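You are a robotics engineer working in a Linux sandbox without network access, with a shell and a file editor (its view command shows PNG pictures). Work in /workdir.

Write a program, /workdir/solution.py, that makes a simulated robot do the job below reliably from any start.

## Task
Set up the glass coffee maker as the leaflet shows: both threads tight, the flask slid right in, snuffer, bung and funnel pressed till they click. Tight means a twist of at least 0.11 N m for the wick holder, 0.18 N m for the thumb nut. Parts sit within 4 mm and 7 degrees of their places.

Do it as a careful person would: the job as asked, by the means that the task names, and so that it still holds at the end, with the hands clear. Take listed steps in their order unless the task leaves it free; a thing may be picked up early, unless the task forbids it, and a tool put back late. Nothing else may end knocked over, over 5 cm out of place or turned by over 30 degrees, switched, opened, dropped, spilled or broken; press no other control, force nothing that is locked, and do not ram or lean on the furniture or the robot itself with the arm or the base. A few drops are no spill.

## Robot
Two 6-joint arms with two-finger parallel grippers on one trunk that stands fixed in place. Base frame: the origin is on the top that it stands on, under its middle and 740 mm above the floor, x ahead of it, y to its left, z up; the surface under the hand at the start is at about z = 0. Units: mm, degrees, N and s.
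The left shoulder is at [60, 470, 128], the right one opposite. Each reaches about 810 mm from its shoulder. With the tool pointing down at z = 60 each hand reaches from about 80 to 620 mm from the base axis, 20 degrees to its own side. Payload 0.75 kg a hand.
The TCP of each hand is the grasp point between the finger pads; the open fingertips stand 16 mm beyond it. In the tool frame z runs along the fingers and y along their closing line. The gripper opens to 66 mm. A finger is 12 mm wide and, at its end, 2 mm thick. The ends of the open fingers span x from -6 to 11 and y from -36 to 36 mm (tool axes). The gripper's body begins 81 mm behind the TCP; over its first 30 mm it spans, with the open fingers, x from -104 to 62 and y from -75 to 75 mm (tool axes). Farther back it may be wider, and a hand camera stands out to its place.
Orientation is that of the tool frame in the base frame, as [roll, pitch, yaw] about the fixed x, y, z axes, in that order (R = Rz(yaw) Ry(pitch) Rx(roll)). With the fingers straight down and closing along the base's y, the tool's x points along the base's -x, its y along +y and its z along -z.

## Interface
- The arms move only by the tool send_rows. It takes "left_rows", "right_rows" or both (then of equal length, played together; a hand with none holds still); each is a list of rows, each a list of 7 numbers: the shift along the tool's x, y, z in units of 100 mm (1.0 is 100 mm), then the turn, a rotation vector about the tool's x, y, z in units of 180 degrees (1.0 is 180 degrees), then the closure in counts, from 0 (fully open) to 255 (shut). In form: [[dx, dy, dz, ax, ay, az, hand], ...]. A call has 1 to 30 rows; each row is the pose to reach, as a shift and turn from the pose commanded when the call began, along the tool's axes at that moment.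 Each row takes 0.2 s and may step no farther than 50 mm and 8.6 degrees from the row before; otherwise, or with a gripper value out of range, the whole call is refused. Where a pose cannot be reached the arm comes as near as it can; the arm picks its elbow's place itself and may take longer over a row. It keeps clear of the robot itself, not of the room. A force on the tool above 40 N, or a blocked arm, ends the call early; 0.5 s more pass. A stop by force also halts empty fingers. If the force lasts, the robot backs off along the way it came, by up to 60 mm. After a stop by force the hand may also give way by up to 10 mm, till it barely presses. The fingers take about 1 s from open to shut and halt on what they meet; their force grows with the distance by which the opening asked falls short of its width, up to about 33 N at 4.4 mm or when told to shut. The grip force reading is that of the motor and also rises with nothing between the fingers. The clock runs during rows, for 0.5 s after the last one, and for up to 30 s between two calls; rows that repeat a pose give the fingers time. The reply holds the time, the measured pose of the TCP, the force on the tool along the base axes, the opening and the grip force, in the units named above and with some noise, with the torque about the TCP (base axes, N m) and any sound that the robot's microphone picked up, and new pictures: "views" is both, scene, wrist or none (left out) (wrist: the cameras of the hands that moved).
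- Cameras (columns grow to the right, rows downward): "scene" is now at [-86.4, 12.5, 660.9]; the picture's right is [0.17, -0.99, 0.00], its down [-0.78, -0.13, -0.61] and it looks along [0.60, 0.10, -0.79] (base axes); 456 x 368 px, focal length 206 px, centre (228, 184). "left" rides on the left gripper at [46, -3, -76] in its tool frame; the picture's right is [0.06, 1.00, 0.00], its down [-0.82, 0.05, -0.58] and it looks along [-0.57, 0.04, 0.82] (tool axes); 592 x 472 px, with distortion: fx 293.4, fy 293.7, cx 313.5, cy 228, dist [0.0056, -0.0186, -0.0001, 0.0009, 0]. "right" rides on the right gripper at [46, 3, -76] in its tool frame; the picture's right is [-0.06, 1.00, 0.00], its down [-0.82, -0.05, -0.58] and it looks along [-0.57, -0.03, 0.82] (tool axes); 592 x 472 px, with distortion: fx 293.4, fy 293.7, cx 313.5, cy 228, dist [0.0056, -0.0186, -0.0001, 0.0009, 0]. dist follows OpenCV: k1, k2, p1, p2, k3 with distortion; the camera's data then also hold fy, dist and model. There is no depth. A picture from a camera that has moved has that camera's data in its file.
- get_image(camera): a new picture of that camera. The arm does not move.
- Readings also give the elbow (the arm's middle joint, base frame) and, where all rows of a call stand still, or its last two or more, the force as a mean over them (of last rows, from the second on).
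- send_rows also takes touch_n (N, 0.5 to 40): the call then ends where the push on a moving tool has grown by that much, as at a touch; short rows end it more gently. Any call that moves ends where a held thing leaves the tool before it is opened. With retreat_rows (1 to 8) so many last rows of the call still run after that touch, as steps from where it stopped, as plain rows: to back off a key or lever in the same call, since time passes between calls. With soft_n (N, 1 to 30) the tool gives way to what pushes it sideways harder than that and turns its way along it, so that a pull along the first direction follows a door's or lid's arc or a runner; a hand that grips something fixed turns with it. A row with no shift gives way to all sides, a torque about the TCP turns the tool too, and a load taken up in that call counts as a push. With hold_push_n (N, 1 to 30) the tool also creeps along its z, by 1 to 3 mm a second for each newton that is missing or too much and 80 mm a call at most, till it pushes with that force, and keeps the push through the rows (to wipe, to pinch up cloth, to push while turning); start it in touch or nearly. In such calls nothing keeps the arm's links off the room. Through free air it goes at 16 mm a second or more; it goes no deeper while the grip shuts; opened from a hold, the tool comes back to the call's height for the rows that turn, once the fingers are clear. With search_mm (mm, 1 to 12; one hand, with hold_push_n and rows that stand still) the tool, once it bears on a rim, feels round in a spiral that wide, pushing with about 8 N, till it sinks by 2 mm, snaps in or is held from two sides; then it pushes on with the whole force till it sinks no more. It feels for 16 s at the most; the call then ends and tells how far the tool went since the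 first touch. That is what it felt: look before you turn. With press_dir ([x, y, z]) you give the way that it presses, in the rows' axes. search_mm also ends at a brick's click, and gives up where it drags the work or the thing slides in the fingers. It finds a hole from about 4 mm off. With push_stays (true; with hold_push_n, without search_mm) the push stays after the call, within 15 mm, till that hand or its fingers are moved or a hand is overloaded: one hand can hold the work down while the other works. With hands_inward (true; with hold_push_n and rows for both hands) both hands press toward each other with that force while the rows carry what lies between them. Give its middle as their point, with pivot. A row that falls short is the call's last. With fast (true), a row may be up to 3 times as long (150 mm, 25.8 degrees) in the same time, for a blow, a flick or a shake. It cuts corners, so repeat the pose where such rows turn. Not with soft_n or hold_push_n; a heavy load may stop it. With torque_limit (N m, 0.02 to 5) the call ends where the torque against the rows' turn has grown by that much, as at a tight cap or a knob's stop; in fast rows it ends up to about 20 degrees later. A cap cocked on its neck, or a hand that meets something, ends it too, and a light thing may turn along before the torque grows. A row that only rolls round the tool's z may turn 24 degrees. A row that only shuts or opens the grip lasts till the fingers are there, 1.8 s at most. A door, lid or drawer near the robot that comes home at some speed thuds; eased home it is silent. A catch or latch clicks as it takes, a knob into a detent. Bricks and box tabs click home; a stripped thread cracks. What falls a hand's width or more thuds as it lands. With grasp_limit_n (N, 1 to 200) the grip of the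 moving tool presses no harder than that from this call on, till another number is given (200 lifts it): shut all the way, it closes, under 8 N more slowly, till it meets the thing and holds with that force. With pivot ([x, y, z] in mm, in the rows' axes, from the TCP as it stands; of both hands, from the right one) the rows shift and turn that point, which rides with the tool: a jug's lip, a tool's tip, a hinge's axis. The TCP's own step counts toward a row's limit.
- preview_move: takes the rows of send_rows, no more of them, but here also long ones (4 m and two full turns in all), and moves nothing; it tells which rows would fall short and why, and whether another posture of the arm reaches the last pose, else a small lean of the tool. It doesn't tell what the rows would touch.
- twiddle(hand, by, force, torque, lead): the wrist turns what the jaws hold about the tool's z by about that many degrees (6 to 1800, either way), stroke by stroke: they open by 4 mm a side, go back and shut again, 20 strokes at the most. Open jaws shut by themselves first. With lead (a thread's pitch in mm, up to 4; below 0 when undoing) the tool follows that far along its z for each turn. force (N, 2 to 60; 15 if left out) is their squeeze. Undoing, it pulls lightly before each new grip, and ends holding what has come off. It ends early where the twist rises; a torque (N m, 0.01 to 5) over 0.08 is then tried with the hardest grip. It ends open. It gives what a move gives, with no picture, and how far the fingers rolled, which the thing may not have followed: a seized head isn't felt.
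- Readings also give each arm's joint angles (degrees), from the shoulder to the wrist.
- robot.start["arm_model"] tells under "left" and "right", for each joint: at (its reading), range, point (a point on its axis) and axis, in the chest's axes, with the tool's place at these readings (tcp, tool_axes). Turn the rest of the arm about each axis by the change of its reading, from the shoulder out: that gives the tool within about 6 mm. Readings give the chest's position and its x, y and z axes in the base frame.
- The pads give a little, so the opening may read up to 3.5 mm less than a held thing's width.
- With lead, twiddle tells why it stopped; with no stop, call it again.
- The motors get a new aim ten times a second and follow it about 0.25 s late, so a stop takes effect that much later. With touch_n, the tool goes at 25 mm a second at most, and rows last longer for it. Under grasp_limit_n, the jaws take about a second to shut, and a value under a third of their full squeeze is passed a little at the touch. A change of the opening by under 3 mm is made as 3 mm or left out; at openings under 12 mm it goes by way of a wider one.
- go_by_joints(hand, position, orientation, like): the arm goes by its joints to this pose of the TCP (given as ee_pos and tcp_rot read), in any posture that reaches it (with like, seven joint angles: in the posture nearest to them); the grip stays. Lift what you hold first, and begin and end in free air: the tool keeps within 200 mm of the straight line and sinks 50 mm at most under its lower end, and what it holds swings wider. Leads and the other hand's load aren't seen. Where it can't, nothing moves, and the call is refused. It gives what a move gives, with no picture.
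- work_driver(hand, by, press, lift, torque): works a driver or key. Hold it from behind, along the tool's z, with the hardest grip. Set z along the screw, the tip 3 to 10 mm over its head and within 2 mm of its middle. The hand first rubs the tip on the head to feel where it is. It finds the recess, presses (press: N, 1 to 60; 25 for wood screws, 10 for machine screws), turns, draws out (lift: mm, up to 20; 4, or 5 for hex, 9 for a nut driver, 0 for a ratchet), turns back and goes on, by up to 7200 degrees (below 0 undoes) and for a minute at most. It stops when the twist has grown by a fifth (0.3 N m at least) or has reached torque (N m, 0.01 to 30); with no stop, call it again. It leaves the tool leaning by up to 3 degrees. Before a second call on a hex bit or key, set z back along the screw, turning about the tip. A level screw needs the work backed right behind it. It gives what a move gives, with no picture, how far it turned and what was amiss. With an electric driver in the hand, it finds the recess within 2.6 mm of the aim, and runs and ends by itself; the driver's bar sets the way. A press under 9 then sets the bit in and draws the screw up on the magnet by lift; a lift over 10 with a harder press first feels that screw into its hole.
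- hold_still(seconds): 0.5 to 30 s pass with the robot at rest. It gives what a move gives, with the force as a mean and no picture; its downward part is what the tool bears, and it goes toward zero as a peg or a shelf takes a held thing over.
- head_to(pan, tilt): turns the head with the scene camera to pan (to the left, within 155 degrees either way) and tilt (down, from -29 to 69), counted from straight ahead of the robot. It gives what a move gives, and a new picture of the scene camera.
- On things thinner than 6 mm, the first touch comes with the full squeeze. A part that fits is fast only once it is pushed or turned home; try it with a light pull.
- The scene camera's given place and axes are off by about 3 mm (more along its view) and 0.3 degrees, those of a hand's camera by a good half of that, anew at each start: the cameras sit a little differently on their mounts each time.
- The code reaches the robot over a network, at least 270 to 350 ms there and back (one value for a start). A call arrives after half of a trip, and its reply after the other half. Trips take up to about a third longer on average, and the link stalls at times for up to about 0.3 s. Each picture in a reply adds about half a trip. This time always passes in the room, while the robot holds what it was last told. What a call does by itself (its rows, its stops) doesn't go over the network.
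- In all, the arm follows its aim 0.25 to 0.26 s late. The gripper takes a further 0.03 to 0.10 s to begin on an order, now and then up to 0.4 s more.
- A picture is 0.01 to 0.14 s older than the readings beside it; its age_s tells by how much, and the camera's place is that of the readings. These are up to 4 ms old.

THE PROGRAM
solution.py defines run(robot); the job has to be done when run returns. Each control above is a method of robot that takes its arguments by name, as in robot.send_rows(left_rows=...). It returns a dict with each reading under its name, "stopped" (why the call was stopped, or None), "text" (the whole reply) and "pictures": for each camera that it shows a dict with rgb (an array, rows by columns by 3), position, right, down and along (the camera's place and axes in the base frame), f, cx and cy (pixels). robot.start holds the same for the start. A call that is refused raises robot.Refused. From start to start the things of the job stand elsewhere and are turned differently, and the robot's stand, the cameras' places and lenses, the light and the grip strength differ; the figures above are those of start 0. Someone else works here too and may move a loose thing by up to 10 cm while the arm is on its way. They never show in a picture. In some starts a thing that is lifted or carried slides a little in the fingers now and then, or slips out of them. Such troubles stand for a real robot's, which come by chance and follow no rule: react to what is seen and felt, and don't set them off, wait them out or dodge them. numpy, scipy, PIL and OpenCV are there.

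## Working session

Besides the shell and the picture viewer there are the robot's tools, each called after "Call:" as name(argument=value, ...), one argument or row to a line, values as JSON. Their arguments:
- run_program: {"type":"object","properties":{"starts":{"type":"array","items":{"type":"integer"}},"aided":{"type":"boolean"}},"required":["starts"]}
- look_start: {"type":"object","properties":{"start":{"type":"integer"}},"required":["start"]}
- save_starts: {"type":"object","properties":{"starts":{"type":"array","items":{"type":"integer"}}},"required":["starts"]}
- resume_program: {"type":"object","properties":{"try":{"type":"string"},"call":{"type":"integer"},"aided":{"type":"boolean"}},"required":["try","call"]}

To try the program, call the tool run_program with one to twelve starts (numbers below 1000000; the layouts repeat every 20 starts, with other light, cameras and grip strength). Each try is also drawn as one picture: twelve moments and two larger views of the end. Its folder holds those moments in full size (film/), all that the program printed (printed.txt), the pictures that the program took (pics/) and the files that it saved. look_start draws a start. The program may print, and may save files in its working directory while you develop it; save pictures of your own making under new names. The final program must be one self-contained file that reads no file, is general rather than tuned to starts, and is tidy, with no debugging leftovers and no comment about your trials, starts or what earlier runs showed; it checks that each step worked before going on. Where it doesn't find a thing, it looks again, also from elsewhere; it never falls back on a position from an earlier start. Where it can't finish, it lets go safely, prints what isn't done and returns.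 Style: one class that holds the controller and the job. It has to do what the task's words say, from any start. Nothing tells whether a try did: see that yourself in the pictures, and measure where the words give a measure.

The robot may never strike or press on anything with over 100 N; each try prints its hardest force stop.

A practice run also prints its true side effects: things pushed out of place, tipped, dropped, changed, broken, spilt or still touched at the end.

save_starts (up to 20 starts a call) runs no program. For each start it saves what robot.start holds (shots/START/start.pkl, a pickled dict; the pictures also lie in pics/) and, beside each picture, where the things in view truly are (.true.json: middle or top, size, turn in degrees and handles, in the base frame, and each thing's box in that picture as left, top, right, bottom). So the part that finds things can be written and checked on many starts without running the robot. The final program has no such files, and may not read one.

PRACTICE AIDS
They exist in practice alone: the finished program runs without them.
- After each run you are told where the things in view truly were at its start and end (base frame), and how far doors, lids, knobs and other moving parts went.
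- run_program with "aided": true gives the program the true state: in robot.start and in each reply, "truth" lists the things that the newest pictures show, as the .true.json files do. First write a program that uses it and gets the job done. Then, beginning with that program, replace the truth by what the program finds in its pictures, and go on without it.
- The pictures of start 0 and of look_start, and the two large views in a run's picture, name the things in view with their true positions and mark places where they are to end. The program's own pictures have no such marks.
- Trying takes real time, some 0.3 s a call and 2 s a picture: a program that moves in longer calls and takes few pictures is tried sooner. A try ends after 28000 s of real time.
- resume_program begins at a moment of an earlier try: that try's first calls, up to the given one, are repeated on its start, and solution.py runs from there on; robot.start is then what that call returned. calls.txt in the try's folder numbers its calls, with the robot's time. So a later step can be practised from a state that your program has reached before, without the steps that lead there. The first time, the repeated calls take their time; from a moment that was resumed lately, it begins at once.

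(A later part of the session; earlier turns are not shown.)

```bash
cd /workdir && cat src/f_motion.py src/g_survey.py; cat dev/harness.py dev/m1.py dev/m3.py mk.sh rs lg
```

```text
    # ------------------------------------------------------------- moving

    def read(self, reply):
        self.reply = reply
        self.heard += "".join(line for line in reply["text"].splitlines() if "heard" in line)
        for hand in HANDS:
            pose = shift(reply[hand + "_ee_pos"])
            pose[:3, :3] = Rotation.from_euler("xyz", reply[hand + "_tcp_rot"], degrees=True).as_matrix()
            joints = inverse(self.shoulder[hand], pose)
            self.forget_drift(hand, joints - self.joints.get(hand, joints))
            self.read_tool[hand], self.joints[hand], self.gap[hand] = pose, joints, reply[hand + "_finger_gap"]

    def resync(self, hand, trust=1.0):
        """Take the arm to be at rest and unloaded, so that its reading tells its order."""
        told = self.joints[hand] - SAG * own_weight(self.joints[hand])
        self.order[hand], self.slack[hand] = trust * told + (1 - trust) * self.order[hand], np.zeros(6)

    def send(self, hand, orders, **options):
        """Play joint orders as rows; true if they ran to their end."""
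        ends = np.vstack([self.order[hand], orders])
        tools = links(self.shoulder[hand], ends)[:, 6]
        steps = six_of(inv(tools[:-1]) @ tools[1:])
        counts = np.maximum(norm(steps[:, :3]) / 42, norm(steps[:, 3:]) / 7.5).astype(int) + 1
        orders = np.vstack([np.linspace(a, b, count + 1)[1:] for a, b, count in zip(ends, ends[1:], counts)])
        closure = round(255 * (1 - self.opening[hand] / WIDEST))
        for first in range(0, len(orders), 30):
            batch = np.vstack([self.order[hand], orders[first:first + 30]])
            poses = links(self.shoulder[hand], batch)[:, 6]
            steps = six_of(inv(poses[0]) @ poses[1:]) / np.repeat([100, 180], 3)
            self.read(self.robot.send_rows(**{hand + "_rows": [[*step, closure] for step in steps.tolist()]}, **options))
            self.order[hand] = batch[-1]
            halted = self.reply["stopped"] or "out of reach" in self.reply["text"]
            if halted:
                self.resync(hand)
            self.mind_load(hand)
            if halted:
                return False
        return True

    def mind_load(self, hand):
        """Notice when the fingers have shut on nothing."""
        name = self.held(hand)
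        if name and self.gap[hand] < 1:
            self.lose(name)
            raise RuntimeError(f"the {name} slipped out of the fingers")

    def grip(self, hand, opening):
        opening = min(opening, WIDEST)
        if opening != self.opening[hand]:
            self.opening[hand] = opening
            self.send(hand, self.order[hand][None])

    def orders_for(self, hand, path):
        """The orders that make the joints' readings go on from the first of a path despite friction and sag."""
        at, orders = path[0], []
        for joints, drag in zip(path[1:], friction(path[1:])):
            moving = np.abs(joints - at) > 0.04
            self.slack[hand] = np.where(moving, drag * np.sign(joints - at), self.slack[hand])
            at = np.where(moving, joints, at)
            orders.append(at + self.slack[hand])
        return np.array(orders) - SAG * own_weight(path[1:])

    def drive(self, hand, path):
        """Follow a path of joint readings through free air, and ease off at its end so that the arm does not creep."""
        orders = self.orders_for(hand, np.vstack([self.joints[hand], path]))
        if not self.send(hand, np.vstack([orders, orders[[-1, -1, -1]], orders[-1] - self.slack[hand]])):
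            raise RuntimeError(f"the {hand} arm was stopped: {self.reply['stopped'] or 'out of reach'}")
        self.resync(hand, 0.6)

    def glide(self, hand, goal, step=8.0):
        """Go straight to a pose."""
        self.drive(hand, self.solve(hand, line(self.pose(hand), goal, step, 3)))

    def inch(self, hand, goal, tip, force=None):
        """Take a short step, in which stiff joints with little to do leave it to the wrist to place the tip.

        With a force the tip may bear on something; without, what the step misses by is made up for in the next.
        """
        joints, frames = self.joints[hand], self.true_links(hand, self.joints[hand])
        origin, axes = np.hsplit(twists(frames), 2)
        effects = np.hstack([np.radians(origin + np.cross(axes, moved(frames[6], tip))), axes]).T
        turn = self.solve(hand, goal) - joints
        busy = np.abs(turn) >= LEAST_TURN
        target = joints + np.linalg.pinv(effects * busy) @ effects @ turn
        self.slack[hand] = self.slack[hand] * busy
        orders = self.orders_for(hand, np.array([joints, target, target]))
        if not self.send(hand, orders + (0 if force is None else self.bearing(hand, joints, force, tip))):
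            raise RuntimeError(f"the {hand} arm was stopped: {self.reply['stopped'] or 'out of reach'}")
        if force is None:
            self.order[hand] = self.order[hand] + 0.4 * (self.joints[hand] - target)

    def feed(self, hand, goal, onward, tip=PAD[:3, 3], push=None, stride=2.4):
        """Steer a point of the tool along a line to its goal, through free air or as far as a push takes it.

        Gives how far it fell short.
        """
        def remaining():
            return (moved(goal, tip) - moved(self.pose(hand), tip)) @ onward

        whole, force, stalls = remaining(), 0, 0
        for _ in range(int(whole / stride) + (3 if push is None else 10)):
            left = remaining()
            if left < 0.9 or stalls == 2:
                break
            step = left / max(round(left / (stride if whole - left < 20 or left < 12 else 6)), 1)
            self.inch(hand, shift((step - left) * onward) @ goal, tip, push and force * onward)
            lag = step - left + remaining()
            if push:
                stalls = (stalls + 1) * (force == push and step - lag < 0.4)
                force = np.clip(force + 0.8 * lag, 0, push)
        return remaining()

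    def settle(self, hand, goal, within=1.2):
        """Bring the pads to a pose that they are near."""
        for _ in range(3):
            if norm((goal @ PAD - self.pose(hand) @ PAD)[:3, 3]) > within:
                self.inch(hand, goal, PAD[:3, 3])

    def bearing(self, hand, joints, force, tip=PAD[:3, 3]):
        """What to add to the joints' orders so that a point of the tool exerts a force."""
        frames = self.true_links(hand, joints)
        return COMPLIANCE * joint_torques(frames, moved(frames[..., 6, :, :], tip), force)

    def press(self, hand, force, tip=PAD[:3, 3], correction=0):
        """Make a point of the tool exert a force from where it is, and no other."""
        joints = self.joints[hand]
        load = self.bearing(hand, joints, force, tip)
        self.slack[hand] = friction(joints) * np.sign(load) * (np.abs(load) > norm(force) / 100)
        order = joints + correction + load + self.slack[hand] - SAG * own_weight(joints)
        self.send(hand, np.linspace(self.order[hand], order, 4)[[1, 2, 3, 3]])

    def follow(self, hand, way):
        """Go along a charted way, slowly at both ends."""
        dense = np.vstack([way[:1]] + [np.linspace(a, b, 41)[1:] for a, b in zip(way, way[1:])])
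        tools = unchart(self.shoulder[hand], dense)
        path, steps = self.solve(hand, tools), six_of(inv(tools[:-1]) @ tools[1:])
        effort = np.max([norm(steps[:, :3]) / 30, norm(steps[:, 3:]) / 6, np.abs(np.diff(path, axis=0)).max(1) / 7], 0)
        gone = np.r_[0, np.cumsum(effort + 1e-9)]
        count = int(gone[-1]) + 4
        pace = np.minimum(np.minimum(np.arange(1, count + 1) / 2, np.arange(count, 0, -1) / 4), 1)
        marks = np.cumsum(pace) / pace.sum() * gone[-1]
        self.drive(hand, np.stack([np.interp(marks, gone, angles) for angles in path.T], -1))

    def sprout(self, hand, roots, goals, freely):
        """Charted poses a random step up from some roots and toward some goals; a load is kept level if it can be."""
        shoulder, empty = self.shoulder[hand], not self.held(hand)
        steps = self.random.normal(size=roots.shape) * [6, 50, 50, 15, 0, 15 * (empty or freely)]
        steps[:, 2] += np.clip(270 - roots[:, 2], -30, 90)
        shoots = roots + steps * self.random.uniform(0, 1.4, (len(roots), 1))
        shares = self.random.uniform(0, 1, roots.shape)
        if empty and self.random.random() < 0.5:
            joints, ends = inverse(shoulder, unchart(shoulder, np.array([shoots, goals])))
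            joints = np.clip(joints + (ends - joints) * shares ** 3 / 2, JOINT_LOW + 6, JOINT_HIGH - 6)
            return chart(shoulder, links(shoulder, joints)[:, 6])
        return shoots + (goals - shoots) * shares ** 4

    def route(self, hand, goal, margin=18.0):
        """Charted corners of a short, clear way to a pose, or None: trees grow from both ends till they meet."""
        shoulder = self.shoulder[hand]
        ends = np.array([chart(shoulder, self.pose(hand)), chart(shoulder, goal)])

        def rooms(charted):
            joints = self.solve(hand, unchart(shoulder, charted))
            return np.minimum(self.clearance(hand, joints).min(1), margin + 4 * joint_room(joints))

        at_ends = rooms(ends)

        def clear(starts, stops):
            """The margin may dwindle toward an end that lies close to something."""
            verdicts = np.ones(len(starts), bool)
            for spacing in (70, 10):
                legs = [np.linspace(a, b, int(norm((b - a) * CHART_SCALE) / spacing) + 3)
                        for a, b in zip(starts[verdicts], stops[verdicts])]
                if legs:
                    path = np.vstack(legs)
                    needed = (at_ends[:, None] - 1 + 0.15 * cdist(ends * CHART_SCALE, path * CHART_SCALE)).min(0)
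                    verdicts[verdicts] = np.logical_and.reduceat(rooms(path) >= np.minimum(margin, needed),
                                                                 np.cumsum([0] + [len(leg) for leg in legs[:-1]]))
            return verdicts

        trees, tried = ([ends[:1]], [ends[1:]]), set()
        for attempt in range(30):
            tips = [np.array([way[-1] for way in tree]) for tree in trees]
            lengths = [np.array([norm(np.diff(way, axis=0) * CHART_SCALE).sum() for way in tree]) for tree in trees]
            cost = cdist(tips[0] * CHART_SCALE, tips[1] * CHART_SCALE) + lengths[0][:, None] + lengths[1]
            cost *= self.random.uniform(1, 1 + attempt / 8, cost.shape)
            pairs = [pair for pair in zip(*np.unravel_index(cost.argsort(None), cost.shape)) if pair not in tried][:24]
            tried.update(pairs)
            first, second = np.array(pairs, int).reshape(-1, 2).T
            for index in np.flatnonzero(clear(tips[0][first], tips[1][second])):
                way, kept = np.vstack([trees[0][first[index]], trees[1][second[index]][::-1]]), [0]
                while kept[-1] < len(way) - 1:
                    later = np.arange(kept[-1] + 1, len(way))
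                    kept.append(later[clear(way[[kept[-1]] * len(later)], way[later])].max(initial=later[0]))
                return way[kept]
            for tree, own, others in zip(trees, tips, tips[::-1]):
                roots = self.random.integers(len(tree), size=16)
                shoots = self.sprout(hand, own[roots], self.random.choice(others, 16), attempt > 6)
                tree += [np.vstack([tree[root], shoot])
                         for root, shoot, fine in zip(roots, shoots, clear(own[roots], shoots)) if fine]
        return None

    def limbs(self, hand, joints, riders=np.zeros((0, 4))):
        """Centres and radii of balls that cover an arm and its hand, and of those that ride on the tool."""
        frames, balls = self.true_links(hand, joints), np.vstack([HAND_BALLS, riders])
        arm = np.stack([moved(frames[..., link, :, :], centre) for link, centre, _ in ARM_BALLS], -2)
        return (np.concatenate([arm, carry(frames[..., 6, :, :], balls[:, :3])], -2),
                np.r_[[radius for _, _, radius in ARM_BALLS], balls[:, 3]])

    def riders(self, hand, gap=None, ignore=()):
        """Balls that cover the fingers and what they hold."""
        load = [carry(self.within(hand, name), HULLS[name]) for name in self.family(hand)[1:] if name not in ignore]
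        return np.vstack([finger_balls(self.gap[hand] if gap is None else gap)]
                         + [np.c_[points, np.ones(len(points))] for points in load])

    def clearance(self, hand, joints, riders=None, ignore=(), partner=None):
        """For each posture and ball of an arm, its room from anything else; the bulky balls keep more.

        The other arm is taken in the postures given as partner, else as it stands.
        """
        centres, radii = self.limbs(hand, joints, self.riders(hand) if riders is None else riders)
        radii[:ARM_END] += 8
        radii[ARM_END:HAND_END] += 2
        inside = np.minimum(centres[..., 1] - self.sides[0], self.sides[1] - centres[..., 1]) + OVERHANG + 8
        room = np.minimum(centres[..., 2], inside) - radii
        things = [(SHAPES[name], self.pose(name), BULK[name], 0) for name in THINGS
                  if name not in (*ignore, *self.family(hand))]
        things += [(TRUNK, np.eye(4), 700, 0)]
        things += [(ARM_BASE, shift(self.shoulder[side] * [1, 1, 0]), 200, ARM_END * (side == hand)) for side in HANDS]
        for solids, pose, size, first in things:
            near = norm(centres - pose[:3, 3]) < size + radii + 30
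            near[:, :first] = False
            gaps = distance_to(solids, carry(inv(pose), centres[near])) - radii[np.nonzero(near)[1]]
            room[near] = np.minimum(room[near], gaps)
        room = np.minimum(room, beyond(self.leaflet, centres) - radii)
        body, upper = slice(ARM_END, HAND_END), slice(0, ARM_END - 6, 2)
        own = norm(centres[:, body, None] - centres[:, None, upper]) - radii[upper]
        room[:, body] = np.minimum(room[:, body], own.min(-1) - radii[body] + 10)
        for posture in [self.joints[OTHER[hand]]] if partner is None else partner:
            others, sizes = self.limbs(OTHER[hand], posture, finger_balls(self.gap[OTHER[hand]]))
            near = norm(centres[..., None, :] - others[[6, 14, ARM_END + 3]]).min(-1) < 280
            apart = (cdist(centres[near], others) - sizes).min(-1) - radii[np.nonzero(near)[1]] - 8
            room[near] = np.minimum(room[near], apart)
        return room

    def trouble(self, hand, poses, **surroundings):
        """For each row of tool poses, how near its worst one comes to a joint's end or to anything else."""
        joints = self.solve(hand, poses)
        slack = joint_room(joints).min(1)
        costs = np.where(slack > 0, 15 * np.exp(-np.abs(slack) / 3), np.inf)
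        for first in range(0, (slack > 0).sum(), 50):
            rows = np.flatnonzero(slack > 0)[first:first + 50]
            room = self.clearance(hand, joints[rows].reshape(-1, 6), **surroundings)
            room[:, HAND_END:] += 5 * (room[:, HAND_END:] > 0)
            room = room.reshape(len(rows), -1)
            costs[rows] += np.where(room.min(1) > 0, np.sqrt((3000 * np.exp(-np.abs(room) / 2.5)).sum(1)), np.inf)
        return costs

    def go_to_best(self, hand, poses, costs):
        """Travel to the cheapest of some poses that a way leads to; gives its index."""
        costs = costs + self.random.normal(size=len(costs)) * self.daring
        for _ in range(4):
            best = costs.argmin()
            if costs[best] == np.inf:
                break
            way = self.route(hand, poses[best])
            if way is not None:
                self.follow(hand, way)
                return best
            costs[norm(six_of(inv(poses[best]) @ poses) * [1, 1, 1, 3, 3, 3]) < 90] = np.inf
        raise RuntimeError(f"no clear way for the {hand} arm")

    # ---------------------------------------------------------- searching

    def park(self, hand):
        """Raise a hand over its own side of the table."""
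        inward = -np.sign(self.shoulder[hand][1])
        poses = unchart(self.shoulder[hand], np.array([(inward * azimuth, radius, 280, 0, 0, 20)
                                                       for azimuth in (10, 30) for radius in (330, 400)]))
        if norm(self.pose(hand)[:3, 3] - poses[:, :3, 3]).min() > 40:
            self.go_to_best(hand, poses, self.trouble(hand, poses[:, None]) + np.arange(len(poses)))

    def peer(self, hand, point, distance, elevation, across=np.zeros(3), partner=None):
        """Give a hand's camera a free view of a point from about this far and high, and across a direction."""
        headings, tilts = np.mgrid[-180:180:15, -45:76:10].reshape(2, -1)
        lens, poses, costs = self.base[LENS[hand]], [], []
        for stretch in (1, 1.25, 1.6):
            sightline = carry(lens, np.outer(np.linspace(0, stretch * distance, 21), unit(np.array([0, -0.28, 1]))))
            tools = shift(point) @ spin(Z, headings) @ spin(Y, 180 - tilts) @ shift(-sightline[-1])
            rays = unit(moved(tools, lens[:3, 3]) - point)
            riders = np.vstack([self.riders(hand), np.c_[sightline[2:15], np.zeros(13)]])
            poses.append(tools)
            costs.append(self.trouble(hand, tools[:, None], riders=riders, partner=partner) + 30 * (stretch - 1)
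                         + np.abs(np.degrees(np.arcsin(rays[:, 2])) - elevation) / 3 + 25 * (rays @ across) ** 2
                         + norm((self.solve(hand, tools) - self.joints[hand]) * JOINT_EFFORT) / 30)
        self.go_to_best(hand, np.vstack(poses), np.concatenate(costs))
        return self.look(hand)

    def overlook(self, point, distance):
        """Look down at a point with a hand, as a rule the nearer one."""
        hand = "left" if point[1] > 10 * self.daring * self.random.normal() else "right"
        self.park(OTHER[hand])
        self.grip(hand, WIDEST)
        return self.peer(hand, point, distance, 70)

    def haunts(self, name):
        """Points at which to look for a thing: where it was, where the head may see it, then all of the table."""
        for hand in HANDS:
            self.park(hand)
        view, shape = self.look("scene"), self.shape_of(name)
        guesses = sorted(self.candidates(view, shape, view.reach), key=lambda guess: -guess[0])
        poses = [self.pose(name)] * bool(self.pose(name)[2, 3] > -100) + [pose for _, pose in guesses[:4]]
        spots = [anchor_of(name, pose) for pose in poses + (self.seats(name) if name in self.tumbled else [])]
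        sweep = self.table_points(60)
        sweep = sweep[np.min([norm(sweep - shoulder * [1, 1, 0]) for shoulder in self.shoulder.values()], 0) > 130]
        return np.array(spots + sorted(sweep, key=lambda spot: norm(spot - (spots or sweep)[0])))

    def seek(self, name):
        """Make sure that a thing's place is known; how one lies that has tumbled is settled from close by."""
        if self.known(name):
            return
        root = next(lost for lost in self.lost if name in self.family(lost))
        if self.daring and root in LEANS:
            self.tumbled.add(root)
        spots = self.haunts(root)
        while len(spots) and not self.known(name):
            spot, spots = spots[0], spots[1:]
            with suppress(RuntimeError):
                view = self.overlook(spot, 380 - spot[2] if self.lost & {STAND, FLASK, FUNNEL, RACK} else 280)
                ahead = carry(inv(self.pose(view.camera)), spots[:, None] + 25 * np.vstack([np.eye(3), -np.eye(2, 3)]))
                spots = spots[~(cells_of(view, ahead)[1] & (norm(ahead) < reach_for(view, root))).all(1)]
                if root in self.tumbled - self.lost and self.parent[root] is None:
                    self.lost.add(root)
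                    self.overlook(anchor_of(root, self.pose(root)), 140 + SPAN[root])
        if not self.known(name):
            raise RuntimeError(f"the {name} is nowhere to be seen")

    def survey(self, camera):
        """Take in the table with the head's camera, the arms out of the way."""
        self.read(self.robot.head_to(pan=0, tilt=66))
        self.put(LENS[camera], None, lens_pose(self.reply["pictures"][camera]), (3, 3, 5, 0.3, 0.3, 0.3))
        for hand in HANDS:
            self.park(hand)
        view = self.view(camera)
        self.survey_table(view)
        self.find(view)
        for hand in HANDS:
            self.fit_fingers(hand)

    def calibrate(self, name):
        """Let both hands' cameras look at one thing and all round it, which tells how their arms truly stand."""
        for hand in HANDS:
            self.seek(name)
            self.park(OTHER[hand])
            self.peer(hand, self.pose(name)[:3, 3], 380, 60)


import pickle, time, os, sys, copy, traceback, resource, glob
exec(open('/workdir/dev/truth.py').read())
KEYS=('parent','base','bias','doubt','joints','gap','opening','table','leaflet','wood','read_tool','order','slack','shoulder','lost','tumbled','sides','turned','tightness','daring','heard')
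LOG=open('log.txt','w')
def log(*a): print(*a,file=LOG,flush=True)
class Proxy:
    def __init__(s,robot,calls=0): s.robot=robot; s.calls=calls; s.start=robot.start; s.Refused=robot.Refused; s.truth={}; s.clock=robot.start.get('clock',0); s.take(robot.start)
    def take(s,r):
        for t in r.get('truth') or []:
            if t['name'] in TN: s.truth[TN[t['name']]]=t
    def __getattr__(s,name):
        def call(**a):
            st=[f.name for f in traceback.extract_stack()[:-1] if f.name not in ('call','run','work','persist','<module>','send','view','step','ease','_run_code','_run_module_as_main','go_to_best','follow')][-4:]
            try: r=getattr(s.robot,name)(**a)
            except s.Refused as e: log('  REFUSED',name,e); raise
            s.calls+=1; s.take(r); s.clock=r.get('clock',s.clock)
            odd=[l[:230] for l in r['text'].split('\n') if l and not l.startswith(('left_','right_','clock','chest','head','truth','left joints','right joints','taken'))]
            if name!='get_image':
                h='left' if 'left_rows' in a else 'right' if 'right_rows' in a else s.__dict__.get('hand','left'); s.hand=h
                log(f"{s.calls} t{s.clock:.0f} {'/'.join(st)} {h[0]} n{len(a.get(h+'_rows',[]))} p{np.array(r[h+'_ee_pos'])} F{np.array(r[h+'_force'])} T{np.array(r[h+'_torque'])} g{r[h+'_finger_gap']}",*['\n   ~ '+o for o in odd])
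            return r
        return call
class Dev(CoffeeMakerJob):
    nlook=0
    def state(self): return copy.deepcopy({k:getattr(self,k) for k in KEYS})
    def view(self,camera,picture=None):
        r=self.robot.get_image(camera=camera); p=r['pictures'][camera]; self.nlook+=1
        pickle.dump(dict(camera=camera,picture={**p,'rgb':cv2.imencode('.png',p['rgb'])[1]},state=self.state(),truth=r.get('truth'),call=self.robot.calls),LOOKS); LOOKS.flush()
        log(f"{self.robot.calls} LOOK {self.nlook-1} {camera}",'/'.join([f.name for f in traceback.extract_stack()[:-1] if f.name not in('look','step','run','work','persist')][-3:]))
        return CoffeeMakerJob.view(self,camera,p)
    def err(self,n):
        t=self.robot.truth.get(n)
        if t is None: return ''
        c=moved(self.pose(n),(SKINS[n].min(0)+SKINS[n].max(0))/2*[n in ANGULAR,0,1])
        return f"err{(c-t['centre']).round(1)} tilt {lean_of(self.pose(n)):.1f}/{t['tilt']}"+(f" yaw {wrap(heading_of(self.pose(n))-t['yaw']):.1f}" if n in ANGULAR else '')
    def sight(self,view,name):
        self.last=None; ok=CoffeeMakerJob.sight(self,view,name)
        if self.last:
            f,m,e,prior,spread,sl=self.last; d=six_of(inv(prior)@f.pose)
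            log(f"      {name:13s}{'ok' if ok else 'NO'} n{f.shown} fit{f.fit:.2f} ev{e:.0f} chi{d@np.linalg.solve(spread,d):.0f} d{norm(f.pose[:3,3]):.0f} mv{d.round(1)}"+f" SLID{sl}"*(sl>0),self.err(name))
        return ok
    def find(self,view):
        lost=set(self.lost); f=CoffeeMakerJob.find(self,view)
        if lost: log('      lost',sorted(lost),'found',f)
        return f
    def misfit(self,name,offset=np.zeros(3)):
        m=CoffeeMakerJob.misfit(self,name,offset); log('      misfit',name,m[0],f"lean {m[1]:.1f} doubt {norm(self.doubt_at_nose(name)):.2f}"); return m
    def send(self,hand,orders,**o):
        rec=dict(hand=hand,o0=self.order[hand].copy(),orders=np.array(orders),q0=self.joints[hand].copy(),slack=self.slack[hand].copy(),held=self.held(hand),by=[f.name for f in traceback.extract_stack()[-4:-1]])
        try: return CoffeeMakerJob.send(self,hand,orders,**o)
        finally: pickle.dump({**rec,'q1':self.joints[hand],'F':self.reply[hand+'_force'],'T':self.reply[hand+'_torque'],'call':self.robot.calls,'stopped':self.reply['stopped']},SENDS); SENDS.flush()
    def twist(self,hand):
        t=CoffeeMakerJob.twist(self,hand); log(f'      twist {t:.3f}',*[round(v) for v in self.turned.values()]); return t
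    def go_to_best(self,h,p,c):
        t=time.process_time(); b=CoffeeMakerJob.go_to_best(self,h,p,c); log(f"      went {h} chart{chart(self.shoulder[h],p[b]).round()} cost {c[b]:.0f} cpu {time.process_time()-t:.1f}"); return b
    def persist(self,action,name):
        def step(name):
            pickle.dump(dict(state=self.state(),calls=self.robot.calls,clock=self.robot.clock,read=[self.reply[h+'_ee_pos'] for h in HANDS],step=(action.__name__,name),turn=self.random),open(f'ck_{self.robot.calls}.pkl','wb'))
            log(f'=== {action.__name__} {name} call {self.robot.calls} t{self.robot.clock:.0f} wall {time.time()-T0:.0f} cpu {time.process_time():.0f}')
            try: action(name)
            except Exception as e:
                log('!!!',e,[f.name for f in traceback.extract_tb(e.__traceback__)]); print(f'[{self.robot.calls}]',end=' '); raise
        if self.skip:
            if self.skip!=(action.__name__,name): return True
            self.skip=None
        step.__name__=action.__name__; c=self.robot.calls; ok=CoffeeMakerJob.persist(self,step,name)
        if self.robot.calls>c and action.__name__ in ('install','screw','push_in'): print(f'{name[:4] if action.__name__=="install" else action.__name__}@{c}',end=' ',flush=True)
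        if STOP==(action.__name__,name): raise SystemExit
        return ok
    skip=None
LOOKS=open('looks.pkl','wb'); SENDS=open('sends.pkl','wb'); T0=time.time(); STOP=None
def make(robot):
    if robot.start['clock']<1: return Dev(Proxy(robot))
    c=pickle.loads(CK); j=Dev.__new__(Dev); CoffeeMakerJob.__init__(j,SimpleNamespace(start=c['start'],Refused=robot.Refused))
    j.__dict__.update(c['state']); [j.resync(h) for h in HANDS]; j.robot=Proxy(robot,c['calls']); j.reply=robot.start; j.random=c['turn']; j.skip=c['step']; return j

def run(robot):
    j=make(robot)
    try: j.work()
    except SystemExit: pass
    except RuntimeError as e: print(e)
    except Exception: print(traceback.format_exc(limit=-2))
    print(f'end t{j.robot.clock:.0f} wall {time.time()-T0:.0f} cpu {time.process_time():.0f}')

class Dropper(Dev):
    """opens the fingers once per part while it is carried low, to test the recovery"""
    def send(self,hand,orders,**o):
        name=self.held(hand)
        if name in self.todrop and len(orders)>6:
            tools=self.tool_at(hand,orders+SAG*own_weight(orders))
            low=carry(tools@self.within(hand,name),HULLS[name])[...,2].min(1)-(18 if name in IN_RACK else 0)
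            travel='follow' in [f.name for f in traceback.extract_stack()[-4:]]
            ok=np.flatnonzero((low>25)&(low<(45 if name in (FLASK,FUNNEL) else 75))); ok=ok[(ok<25)&(ok>0)]
            if len(ok) and (travel or name in IN_RACK or self.dice.random()<0.15):
                k=self.dice.choice(ok); self.todrop.remove(name); P=self.robot; raw=P.robot; wide=round(255*(1-min(self.gap[hand]+10,66)/66))
                class Once:
                    def send_rows(s,**a):
                        rows=[list(r) for r in a[hand+'_rows'][:k+5]]
                        for r in rows[k-1:]: r[6]=wide
                        raw.send_rows(**{hand+'_rows':rows}); P.calls+=1
                        r=dict(raw.send_rows(**{hand+'_rows':[[0,0,0,0,0,0,255]]})); r['stopped']='test drop'; P.robot=raw
                        log(f'!!! TEST DROP {name} from {low[k]:.0f}'); return r
                P.robot=Once()
        return Dev.send(self,hand,orders,**o)
    def screw(self,name):
        if SCREW: Dev.screw(self,name)
SCREW=False
def run(robot):
    j=make(robot); j.__class__=Dropper
    j.dice=np.random.default_rng(int(abs(sum(robot.start['left_ee_pos']))*10))
    j.todrop=set() if robot.start['clock']>1 else {n for n in STEPS if j.dice.random()<{FLASK:0,FUNNEL:.4,SNUFFER:1,BURNER:.2,LID:.6,BUNG:.6}.get(n,.4)}
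    print('drops',[n[:4] for n in STEPS if n in j.todrop])
    try: j.work()
    except SystemExit: pass
    except RuntimeError as e: print(e)
    except Exception: print(traceback.format_exc(limit=-2))
    print(f'end t{j.robot.clock:.0f} wall {time.time()-T0:.0f} cpu {time.process_time():.0f}')
cat src/[a-z]_*.py ${1:+dev/harness.py dev/$1.py} > solution.py; python3 -c "import solution"
rm -f log.txt looks.pkl sends.pkl
#!/bin/sh
# rs RUN CALL : build solution.py with that checkpoint inside
sh mk.sh ${3:-m1}; python3 - $1 $2 <<'P'
import sys,pickle,base64,zlib
c=pickle.load(open(f'runs/{sys.argv[1]}/ck_{sys.argv[2]}.pkl','rb')); s=pickle.load(open('shots/1/start.pkl','rb'))
for p in s['pictures'].values(): p['rgb']=None
c['start']=s
open('solution.py','a').write(f"\nimport zlib,base64\nCK=zlib.decompress(base64.b64decode({base64.b64encode(zlib.compress(pickle.dumps(c)))!r}))\n")
P
rm -f log.txt looks.pkl sends.pkl
#!/bin/sh
# lg RUN A B [regex of lines to drop]
awk -v a=$2 -v b=$3 '/^[0-9]+ /{on=($1>=a&&$1<=b)} on' runs/$1/log.txt | grep -v -E "^      (${4:-lost})" | sed -E 's/(_run_module_as_main|_run_code|go_to_best|follow)\///g; s/\/drive//; s/ +/ /g' | cut -c1-${W:-150}
```

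```bash
cd /workdir && cat runs/054_start24/printed.txt | head -20; grep -n "^===\|^!!!" runs/054_start24/log.txt | cut -c1-170 | head -40
```

```text
drops ['snuf', 'bung', 'filt', 'lid']
[14] install (burner): the burner is not where it was
burn@11 wick@79 [178] install (snuffer): the snuffer does not come into line
snuf@119 brac@317 thum@371 flas@413 bung@464 funn@507 [597] install (filter rod): the filter rod slipped out of the fingers
filt@583 lid@664 The coffee maker is set up.
end t1702 wall 1725 cpu 397
1:=== survey scene call 0 t0 wall 0 cpu 1
19:=== calibrate stand call 6 t11 wall 26 cpu 7
38:=== seek funnel holder call 11 t38 wall 49 cpu 12
39:=== seek flask call 11 t38 wall 49 cpu 12
40:=== install burner call 11 t38 wall 49 cpu 12
50:!!! the burner is not where it was ['step', 'install', 'fetch', 'pick', 'confirm']
51:=== install burner call 14 t50 wall 69 cpu 17
190:=== install wick holder call 79 t210 wall 276 cpu 62
301:=== screw wick holder call 119 t314 wall 427 cpu 95
302:=== install snuffer call 119 t314 wall 428 cpu 95
461:!!! the snuffer does not come into line ['step', 'install', 'insert', 'line_up']
466:=== install snuffer call 180 t460 wall 611 cpu 140
565:=== bring_near thumb nut call 211 t535 wall 709 cpu 165
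587:=== bring_near bung call 216 t551 wall 723 cpu 168
588:=== bring_near lid call 216 t551 wall 723 cpu 169
880:=== install bracket call 317 t921 wall 1013 cpu 253
1046:=== install thumb nut call 371 t1034 wall 1118 cpu 274
1182:=== screw thumb nut call 413 t1117 wall 1187 cpu 289
1183:=== install flask call 413 t1117 wall 1187 cpu 289
1347:=== push_in flask call 464 t1217 wall 1279 cpu 307
1349:=== install bung call 464 t1217 wall 1279 cpu 307
1484:=== push_in flask call 507 t1303 wall 1367 cpu 323
1486:=== install funnel call 507 t1303 wall 1368 cpu 323
1688:=== push_in flask call 583 t1445 wall 1515 cpu 347
1690:=== install filter rod call 583 t1445 wall 1515 cpu 347
1739:!!! TEST DROP filter rod from 71
1742:!!! the filter rod slipped out of the fingers ['step', 'install', 'fetch', 'pick', 'glide', 'drive', 'send', 'send', 'send', 'mind_load']
1743:=== install filter rod call 597 t1475 wall 1534 cpu 353
1934:=== push_in flask call 664 t1622 wall 1660 cpu 383
1936:=== install lid call 664 t1622 wall 1660 cpu 383
2044:=== push_in flask call 702 t1698 wall 1724 cpu 396
2046:=== retire left call 702 t1698 wall 1724 cpu 396
2050:=== retire right call 703 t1702 wall 1725 cpu 397
```

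```bash
cd /workdir && sed -n 190,218p src/e_world.py; grep -n "SNUFFER" src/b_shapes.py; for s in 35 29 38; do echo == $s; grep "^=== install snuffer\|^!!!" runs/054_start$s/log.txt | cut -c1-150 | head -24; done
```

```text
        return np.eye(3) - np.outer(across, across) * max(1 - (self.gap[hand] + 1) / STEPS[name].width, 0)

    def neighbours(self, name, pose):
        """The shapes of the things that may hide one with this pose, in its frame."""
        return [placed(SHAPES[other], inv(pose) @ self.pose(other)) for other in THINGS
                if other != name and norm((self.pose(other) - pose)[:3, 3]) < BULK[name] + BULK[other] + 80]

    def model(self, view, name, pose, others=(), count=400):
        """The edges and the painted spots of a thing that a camera sees when the thing has this pose before it."""
        squash = self.squash(name)
        eye = inv(squash) @ inv(pose)[:3, 3]
        step = max(2.5 * norm(eye - HULLS[name]).min() / view.focal[0], 0.8)
        points, normals = contour(SHAPES[name], eye, min(step, GIRTH[name] / 3))
        spots, outward, paints = skin(name, 4)
        slant = (outward * unit(eye - spots)).sum(1)
        mirrors_table = (2 * slant[:, None] * outward - unit(eye - spots)) @ (self.pose(view.camera) @ pose)[2, :3] < 0
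        front = np.flatnonzero((slant > 0.3) & ~(mirrors_table & (paints == "steel") & (name == SNUFFER)))
        opaque = [[body for body in shape if body.paint != "glass"] for shape in (SHAPES[name], *others)]

        def in_sight(points, most):
            pixels = project(view, carry(pose, points))
            chosen = np.flatnonzero((np.abs(pixels - view.centre) < np.add(view.centre, 60)).all(1))
            chosen = self.random.permutation(chosen)[:2 * most]
            ways = eye - points[chosen]
            rays = points[chosen, None] + unit(ways)[:, None] * np.minimum(SIGHT_STEPS, norm(ways)[:, None])[..., None]
            free = np.ones(len(chosen), bool)
            for shape in opaque:
                free[free] = distance_to(shape, rays[free]).min(1) > -0.5
            return chosen[free][:most]
5:STAND, BURNER, WICK, SNUFFER = "stand", "burner", "wick holder", "snuffer"
8:THINGS = (STAND, BURNER, WICK, SNUFFER, BRACKET, NUT, FLASK, BUNG, FUNNEL, ROD, LID, RACK)
146:    SNUFFER: [solid("steel", [(6.3, 14), (6.3, 0), (9, 0), (9, 15.3), (5, 17.4), (0, 18), (0, 14)]),
== 35
!!! the burner is not where it was ['step', 'install', 'fetch', 'pick', 'confirm']
=== install snuffer call 108 t264 wall 306 cpu 61
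!!! TEST DROP snuffer from 52
!!! the snuffer slipped out of the fingers ['step', 'install', 'fetch', 'go_to_best', 'go_to_best', 'follow', 'drive', 'send', 'send', 'send', 'mind_l
=== install snuffer call 125 t297 wall 332 cpu 63
!!! the snuffer does not go in ['step', 'install', 'insert']
=== install snuffer call 282 t666 wall 761 cpu 158
!!! the snuffer does not go in ['step', 'install', 'insert']
=== install snuffer call 391 t853 wall 994 cpu 198
!!! the snuffer does not go in ['step', 'install', 'insert']
=== install snuffer call 498 t1041 wall 1205 cpu 242
!!! the snuffer does not go in ['step', 'install', 'insert']
=== install snuffer call 651 t1339 wall 1503 cpu 321
!!! the snuffer is not home ['step', 'install']
=== install snuffer call 725 t1479 wall 1638 cpu 349
!!! no clear way for the left arm ['step', 'install', 'fetch', 'pick', 'go_over', 'go_to_best', 'go_to_best']
=== install snuffer call 730 t1496 wall 1647 cpu 352
!!! no clear way for the left arm ['step', 'install', 'fetch', 'pick', 'go_over', 'go_to_best', 'go_to_best']
=== install snuffer call 734 t1506 wall 1653 cpu 354
!!! no clear way for the left arm ['step', 'install', 'fetch', 'pick', 'go_over', 'go_to_best', 'go_to_best']
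=== install snuffer call 738 t1515 wall 1659 cpu 356
!!! no clear way for the left arm ['step', 'install', 'fetch', 'pick', 'go_over', 'go_to_best', 'go_to_best']
=== install snuffer call 742 t1524 wall 1666 cpu 358
!!! no clear way for the left arm ['step', 'install', 'fetch', 'pick', 'go_over', 'go_to_best', 'go_to_best']
== 29
=== install snuffer call 96 t226 wall 275 cpu 54
!!! TEST DROP snuffer from 53
!!! the snuffer slipped out of the fingers ['step', 'install', 'fetch', 'go_to_best', 'go_to_best', 'follow', 'drive', 'send', 'send', 'send', 'mind_l
=== install snuffer call 112 t256 wall 298 cpu 57
!!! the snuffer does not go in ['step', 'install', 'insert']
=== install snuffer call 299 t706 wall 772 cpu 162
!!! the snuffer does not go in ['step', 'install', 'insert']
=== install snuffer call 403 t889 wall 984 cpu 197
!!! the snuffer does not go in ['step', 'install', 'insert']
=== install snuffer call 510 t1084 wall 1193 cpu 235
!!! the snuffer does not go in ['step', 'install', 'insert']
=== install snuffer call 647 t1362 wall 1472 cpu 304
!!! TEST DROP funnel from 26
!!! the funnel slipped out of the fingers ['step', 'install', 'fetch', 'pick', 'glide', 'drive', 'send', 'send', 'send', 'mind_load']
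!!! the fingers missed the funnel ['step', 'install', 'fetch', 'pick', 'shut_on']
== 38
!!! TEST DROP wick holder from 47
!!! the wick holder slipped out of the fingers ['step', 'install', 'fetch', 'pick', 'glide', 'drive', 'send', 'send', 'send', 'mind_load']
=== install snuffer call 109 t328 wall 488 cpu 128
!!! TEST DROP snuffer from 65
!!! the snuffer slipped out of the fingers ['step', 'install', 'fetch', 'go_to_best', 'go_to_best', 'follow', 'drive', 'send', 'send', 'send', 'mind_l
=== install snuffer call 131 t377 wall 525 cpu 133
!!! the snuffer and its place do not show together ['step', 'install', 'insert', 'line_up']
=== install snuffer call 267 t628 wall 802 cpu 185
!!! the snuffer and its place do not show together ['step', 'install', 'insert', 'line_up']
=== install snuffer call 291 t681 wall 857 cpu 194
!!! the snuffer does not come into line ['step', 'install', 'insert', 'line_up']
=== install snuffer call 334 t763 wall 952 cpu 209
!!! the snuffer does not show between the fingers ['step', 'install', 'fetch', 'pick', 'check_load']
=== install snuffer call 364 t838 wall 1025 cpu 228
!!! the snuffer does not show between the fingers ['step', 'install', 'check_load']
=== install snuffer call 367 t848 wall 1035 cpu 230
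!!! the snuffer does not show between the fingers ['step', 'install', 'check_load']
=== install snuffer call 369 t853 wall 1042 cpu 231
!!! TEST DROP thumb nut from 68
!!! the thumb nut slipped out of the fingers ['step', 'install', 'fetch', 'go_to_best', 'go_to_best', 'follow', 'drive', 'send', 'send', 'send', 'mind
!!! TEST DROP bung from 72
!!! the bung slipped out of the fingers ['step', 'install', 'fetch', 'go_to_best', 'go_to_best', 'follow', 'drive', 'send', 'send', 'send', 'mind_load
!!! TEST DROP filter rod from 70
!!! the filter rod slipped out of the fingers ['step', 'install', 'fetch', 'pick', 'glide', 'drive', 'send', 'send', 'send', 'mind_load']
```

```bash
cd /workdir && W=175 ./lg 054_start24 119 212 "lost|went|stand|burner|funnel|flask|bung|lid|thumb|bracket|filter" | grep -v "inch" | head -120
```

```text
119 t314 install/park r n5 p[ 380.5 -413.5 406.4] F[3.1 0.2 2.9] T[0.02 0.03 0.02] g65.6
=== screw wick holder call 119 t314 wall 427 cpu 95
=== install snuffer call 119 t314 wall 428 cpu 95
 misfit snuffer [ 38.99 -327.44 -49.15] lean 0.3 doubt 9.28
120 t321 pick/go_over/park l n28 p[385. 413.9 409.6] F[-0.2 1.6 0. ] T[-0.05 -0.01 -0.05] g42.0
121 t322 fetch/pick/go_over/grip r n1 p[ 379.3 -414. 406.2] F[-1.4 0.5 -1.4] T[-0.09 0.02 0.02] g41.7
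122 t328 fetch/pick/go_over r n25 p[ 547.9 -207.3 75.8] F[ 0.2 -0.3 -0.9] T[ 0. -0.03 -0.02] g41.7
123 LOOK 32 right fetch/pick/confirm
 snuffer ok n116 fit0.70 ev48 chi2 d146 mv[-3. -0.4 1.1 -0.6 0.1 -0.3] err[ 3.5 2.6 -0.2] tilt 0.0/0
124 t333 fetch/pick/glide r n10 p[ 566.2 -213.8 37.2] F[-1.7 -1.9 -1.3] T[0.02 0. 0.04] g41.7
125 LOOK 33 right fetch/pick/confirm
 snuffer ok n135 fit0.66 ev44 chi2 d112 mv[-2.4 0.7 0.8 -0.4 0.2 -0.1] err[ 3.3 2.7 -0.2] tilt 0.0/0
132 t345 fetch/pick/shut_on/grip r n1 p[ 576.6 -215.2 20.7] F[-2.8 -2.5 1. ] T[ 0.05 0.04 -0.01] g17.0
133 t348 fetch/pick/glide r n10 p[ 576.2 -215.5 60. ] F[-0.1 -0.4 0.4] T[-0.01 0.05 -0.01] g17.0
134 LOOK 34 right fetch/pick/check_load
 snuffer ok n80 fit0.76 ev33 chi2 d96 mv[-2.7 0.6 0.8 -0.7 -0.1 -0. ] err[1.7 4. 0.4] tilt 0.5/0
135 t357 install/fetch r n30 p[487.3 -9.8 145. ] F[-5.6 -4.7 0.3] T[-0.01 -0.05 -0.06] g17.0
136 t361 install/fetch r n14 p[424.2 72.8 106.9] F[ 4. 3.4 -1.8] T[-0.1 -0.02 0.03] g17.0
137 LOOK 35 right <module>/install/check_load
 wick holder ok n234 fit0.64 ev25 chi3 d120 mv[ 0.4 0.6 0.4 -0.1 -0.2 -0.1] err[ 2.5 3. -0.2] tilt 0.3/0
 snuffer ok n84 fit0.78 ev29 chi0 d96 mv[-0.6 0.1 -0.1 -0.1 0.2 -0. ] err[2.7 0. 0.5] tilt 0.7/1
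138 t366 insert/line_up/watch/grip l n1 p[385.2 412.3 409.3] F[ 1.8 -0.6 3.7] T[0.06 0.08 0.05] g66.0
139 t372 line_up/watch/peer l n23 p[369.3 72.9 113.4] F[ 0.1 -2.4 -0.5] T[0.04 0.05 0.06] g66.0
140 LOOK 36 left line_up/watch/peer
 wick holder ok n223 fit0.73 ev30 chi0 d166 mv[-0.5 0.1 0.3 -0.1 0.1 -0.1] err[ 2.5 2.9 -0.2] tilt 0.3/0
 snuffer ok n63 fit0.77 ev17 chi6 d140 mv[ 3.5 0.9 -0.2 -1.1 -0.1 0.2] err[1.6 2.5 0.5] tilt 1.0/1
141 t378 insert/line_up/glide r n6 p[423.9 71.3 92. ] F[ 4.1 4. -1.1] T[-0.08 -0.01 0.08] g17.0
146 LOOK 37 right install/insert/line_up
 wick holder ok n337 fit0.65 ev36 chi1 d112 mv[ 0.2 -0.9 0.2 -0.7 -0.3 -0.1] err[ 2.8 3. -0.2] tilt 0.2/0
 snuffer ok n84 fit0.81 ev30 chi3 d96 mv[-2.2 0.6 0.4 0.2 0. -0.1] err[2.6 2.1 0.4] tilt 0.2/1
147 LOOK 38 left install/insert/line_up
 wick holder ok n224 fit0.73 ev30 chi3 d166 mv[-0.3 0.6 0.2 0. 0.3 0.3] err[ 2.8 3. -0.2] tilt 0.2/0
 snuffer ok n52 fit0.86 ev22 chi1 d145 mv[ 2.6 1.9 2.5 -0.1 0.4 -0.1] SLID3 err[ 1.9 2.7 -0. ] tilt 0.2/1
148 t396 line_up/watch/peer l n30 p[393.1 121.6 107.1] F[ 0.2 -0.6 -0.6] T[-0.02 0.02 -0.02] g66.0
149 LOOK 39 left line_up/watch/peer
 wick holder ok n224 fit0.71 ev35 chi0 d165 mv[-0. 0.6 0.4 0.2 0.3 0. ] err[ 2.9 3. -0.2] tilt 0.2/0
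 snuffer ok n63 fit0.67 ev20 chi2 d144 mv[ 3. -0.5 -1.5 0.7 1. -0. ] SLID1 err[1.2 4.5 0.8] tilt 1.2/0
 misfit snuffer [0.01 1.57 9.67] lean 1.5 doubt 1.64
150 t401 insert/line_up/glide r n5 p[426.5 69.7 97.5] F[-0.6 -0.3 -0.6] T[-0.06 -0.05 0.04] g17.0
155 LOOK 40 right install/insert/line_up
 wick holder ok n305 fit0.65 ev32 chi2 d109 mv[ 0. -1.1 0.5 -0.8 -0.3 0. ] err[ 2.9 3. -0.2] tilt 0.2/0
 snuffer ok n84 fit0.76 ev28 chi7 d96 mv[-4.2 0.7 0.3 -0.4 -1.1 -0.1] err[ 2. 3.7 -0.5] tilt 0.7/2
156 LOOK 41 left install/insert/line_up
 wick holder ok n199 fit0.72 ev34 chi1 d166 mv[0. 0.9 0.3 0.5 0.1 0.1] err[ 3. 3. -0.2] tilt 0.2/0
 snuffer ok n73 fit0.67 ev22 chi3 d150 mv[ 3.6 -0.8 1.4 0.9 -0.2 0.1] err[2. 3.9 0.6] tilt 0.9/2
 misfit snuffer [-0.49 -0.91 -3.56] lean 0.8 doubt 0.59
157 t416 insert/line_up/glide r n6 p[425.9 70.3 102.1] F[-6.4 -4.9 -0.8] T[ 0.06 -0.01 0. ] g17.0
164 LOOK 42 right install/insert/line_up
 wick holder ok n336 fit0.65 ev32 chi1 d110 mv[ 0.1 -0.8 0.3 -0.7 -0.2 -0. ] err[ 3. 3. -0.2] tilt 0.2/0
 snuffer ok n83 fit0.79 ev28 chi4 d96 mv[-3. 0.8 0.5 -0.6 -0.5 -0.1] err[2.3 3.4 0.1] tilt 0.5/1
165 LOOK 43 left install/insert/line_up
 wick holder ok n211 fit0.75 ev34 chi1 d166 mv[0.1 0.7 0.4 0.4 0.1 0.2] err[ 3. 3.1 -0.2] tilt 0.2/0
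 snuffer ok n65 fit0.73 ev21 chi1 d147 mv[ 3.8 -1.4 2. -0.2 0.2 0. ] SLID3 err[1. 6.8 2. ] tilt 0.7/1
 misfit snuffer [0.17 2.99 0.82] lean 0.6 doubt 2.34
166 t433 insert/line_up/glide r n5 p[426.3 67.7 94.9] F[ 0.9 1.8 -0.8] T[ 0.02 -0.07 0. ] g17.0
171 LOOK 44 right install/insert/line_up
 wick holder ok n336 fit0.61 ev30 chi1 d112 mv[ 0.1 -0.9 0.3 -0.7 -0.2 -0. ] err[ 3. 3. -0.2] tilt 0.2/0
 snuffer ok n82 fit0.78 ev27 chi8 d97 mv[-5.6 2.1 -1.3 0.4 -1.3 0.4] err[2.9 2.9 0.3] tilt 0.9/1
172 LOOK 45 left install/insert/line_up
 wick holder ok n217 fit0.71 ev33 chi0 d166 mv[ 0.1 0.5 0.2 0.4 -0. 0.1] err[ 3.1 3. -0.2] tilt 0.2/0
 snuffer ok n55 fit0.75 ev19 chi2 d151 mv[ 3.1 -0.7 1.4 0. 0.5 0.1] err[2.9 2.9 0.3] tilt 0.8/1
 misfit snuffer [ 0.55 -3.42 -1.77] lean 0.8 doubt 0.59
173 t447 insert/line_up/glide r n6 p[425.3 70.7 95.4] F[-0.9 -1.1 -1. ] T[ 0.09 -0.03 -0.01] g17.0
177 LOOK 46 right install/insert/line_up
 wick holder ok n305 fit0.65 ev33 chi1 d109 mv[ 0.2 -0.9 0.3 -0.6 -0.2 -0.1] err[ 3.1 3. -0.2] tilt 0.2/0
 snuffer ok n81 fit0.77 ev29 chi4 d96 mv[-2.4 0.9 0.3 -0.1 -0.4 0.3] err[3.1 3.2 0.1] tilt 0.6/0
178 LOOK 47 left install/insert/line_up
 wick holder ok n195 fit0.74 ev35 chi0 d166 mv[-0.1 0.8 0.5 0.4 0.1 0. ] err[ 3.1 3.1 -0.2] tilt 0.2/0
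 snuffer ok n67 fit0.77 ev22 chi3 d149 mv[ 3.7 -0.8 1.8 0. 0.4 0.1] err[3.1 3.3 0.1] tilt 0.5/0
 misfit snuffer [-0.33 -0.68 -3.04] lean 0.6 doubt 0.45
!!! the snuffer does not come into line ['step', 'install', 'insert', 'line_up']
179 t458 withdraw/press r n4 p[424.4 70.5 85. ] F[3.1 2.4 0.1] T[-0.05 0.04 0.01] g17.0
 misfit snuffer [-0.75 -0.5 13.88] lean 0.7 doubt 0.47
 misfit snuffer [-0.75 -0.5 -2.32] lean 0.7 doubt 0.47
180 t460 withdraw/back_out/glide r n7 p[424.2 69.9 95.5] F[-1.6 -2.9 0. ] T[-0.03 0.02 -0.01] g17.0
=== install snuffer call 180 t460 wall 611 cpu 140
 misfit snuffer [-0.96 -0.95 24.48] lean 0.2 doubt 0.52
181 t467 install/fetch/park l n25 p[347.8 303.9 407.5] F[1.2 0.1 0.5] T[-0.04 0.02 -0.02] g66.0
182 t469 install/fetch r n8 p[425.8 70.9 107.4] F[ 4.8 5. -1.1] T[ 0.02 0.11 -0.03] g17.0
183 LOOK 48 right <module>/install/check_load
 wick holder ok n247 fit0.65 ev26 chi1 d123 mv[ 0. 0.4 -0.1 -0.1 -0.2 -0.1] err[ 3.2 3.1 -0.1] tilt 0.2/0
 snuffer ok n82 fit0.79 ev29 chi2 d97 mv[-2.1 0.7 0.3 -0.4 -0. 0.2] err[3.3 2.3 0.3] tilt 0.2/0
184 t478 line_up/watch/peer l n22 p[369.5 87.6 111.9] F[ 0.9 -1.9 -0.3] T[0.03 0. 0.04] g66.0
185 LOOK 49 left line_up/watch/peer
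 wick holder ok n224 fit0.71 ev34 chi1 d166 mv[-0.4 0.2 0. 0.4 0.3 -0.1] err[ 3.2 3.1 -0.1] tilt 0.2/0
 snuffer ok n70 fit0.78 ev24 chi3 d140 mv[ 3.1 2.1 0.6 0.2 0.4 -0.1] err[ 2.9 2.8 -0.3] tilt 0.4/0
186 t484 insert/line_up/glide r n6 p[424.3 71.6 98.9] F[-6. -4. 0.1] T[ 0.01 -0.06 -0.04] g17.0
193 LOOK 50 right install/insert/line_up
 wick holder ok n336 fit0.66 ev35 chi1 d109 mv[ 0.1 -0.9 0.3 -0.6 -0.2 -0. ] err[ 3.3 3.1 -0.1] tilt 0.2/0
 snuffer ok n83 fit0.80 ev29 chi2 d96 mv[-1.8 0.5 0.4 -0.4 -0.2 -0.1] err[ 3.3 2.5 -0.1] tilt 0.3/0
194 LOOK 51 left install/insert/line_up
 wick holder ok n219 fit0.73 ev32 chi1 d166 mv[-0.8 0.7 0.5 0.8 0.4 0.1] err[ 3.3 3.1 -0.1] tilt 0.2/0
 snuffer ok n68 fit0.77 ev25 chi7 d147 mv[ 3.7 2. 1. -0.4 0. 0.1] err[3.1 3. 0.6] tilt 0.3/0
 misfit snuffer [0.21 0.95 0.46] lean 0.1 doubt 0.33
203 t511 install/insert/press_home/press r n4 p[424.3 71.1 71.9] F[ 1.4 1.5 10. ] T[0.12 0.1 0.06] g17.0 
 ~ heard: snap
204 t512 install/insert/press r n4 p[424.5 71.4 72. ] F[ 1.9 2.3 -0.2] T[ 0.03 -0.03 -0.03] g17.0
205 LOOK 52 right <module>/install/insert
 wick holder ok n188 fit0.77 ev33 chi1 d103 mv[ 0.1 -0.8 0.1 -0.8 -0.2 -0.1] err[ 3.2 3. -0.1] tilt 0.2/0
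 snuffer ok n83 fit0.65 ev25 chi2 d96 mv[-2.1 0.5 0.5 -0.4 -0.2 -0.1] err[3.5 2.4 0.6] tilt 0.8/0
206 LOOK 53 left <module>/install/insert
 wick holder ok n116 fit0.82 ev34 chi1 d166 mv[-0.7 0.5 0.4 0.4 0.8 0. ] err[ 3.4 2.9 -0.1] tilt 0.2/0
 snuffer ok n57 fit0.63 ev17 chi3 d157 mv[ 2.3 0.9 1.4 -1.3 0.2 0.2] err[3.5 2.7 0.6] tilt 1.0/0
207 t521 install/grip r n1 p[424.3 70.9 69.7] F[ 6.7 5.8 -0.5] T[-0.03 0.02 0. ] g29.1
208 t523 install/glide r n8 p[428.5 58. 95.2] F[-3.6 -2.7 -0.2] T[-0.05 -0.03 -0.01] g29.1
209 LOOK 54 right <module>/install
 wick holder ok n171 fit0.78 ev41 chi2 d125 mv[ 0.1 -1. 0.4 -0.9 -0.3 -0.1] err[ 2.4 2.9 -0.2] tilt 0.2/0
 snuffer ok n130 fit0.66 ev38 chi0 d118 mv[-0.4 0.3 0.5 0.5 -0.5 0. ] err[2.6 2.4 0.9] tilt 0.5/0
210 LOOK 55 left <module>/install
 wick holder ok n127 fit0.81 ev37 chi1 d167 mv[-0.6 0.5 0.4 0.5 0.9 -0. ] err[ 2.5 2.8 -0.1] tilt 0.1/0
 snuffer ok n109 fit0.76 ev42 chi1 d159 mv[ 0.3 -0.4 -0. -0.6 0.8 0.1] err[2.4 2.9 0.8] tilt 0.7/0
211 t535 install/park l n24 p[452.2 398.7 408. ] F[-2.3 0.6 -3.3] T[-0.06 -0.05 0. ] g66.0
=== bring_near thumb nut call 211 t535 wall 709 cpu 165
212 t542 seek/haunts/park r n29 p[ 376.4 -414.7 405.4] F[-2.4 -0.6 -3.2] T[ 0.04 -0.03 0.04] g29.1
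```

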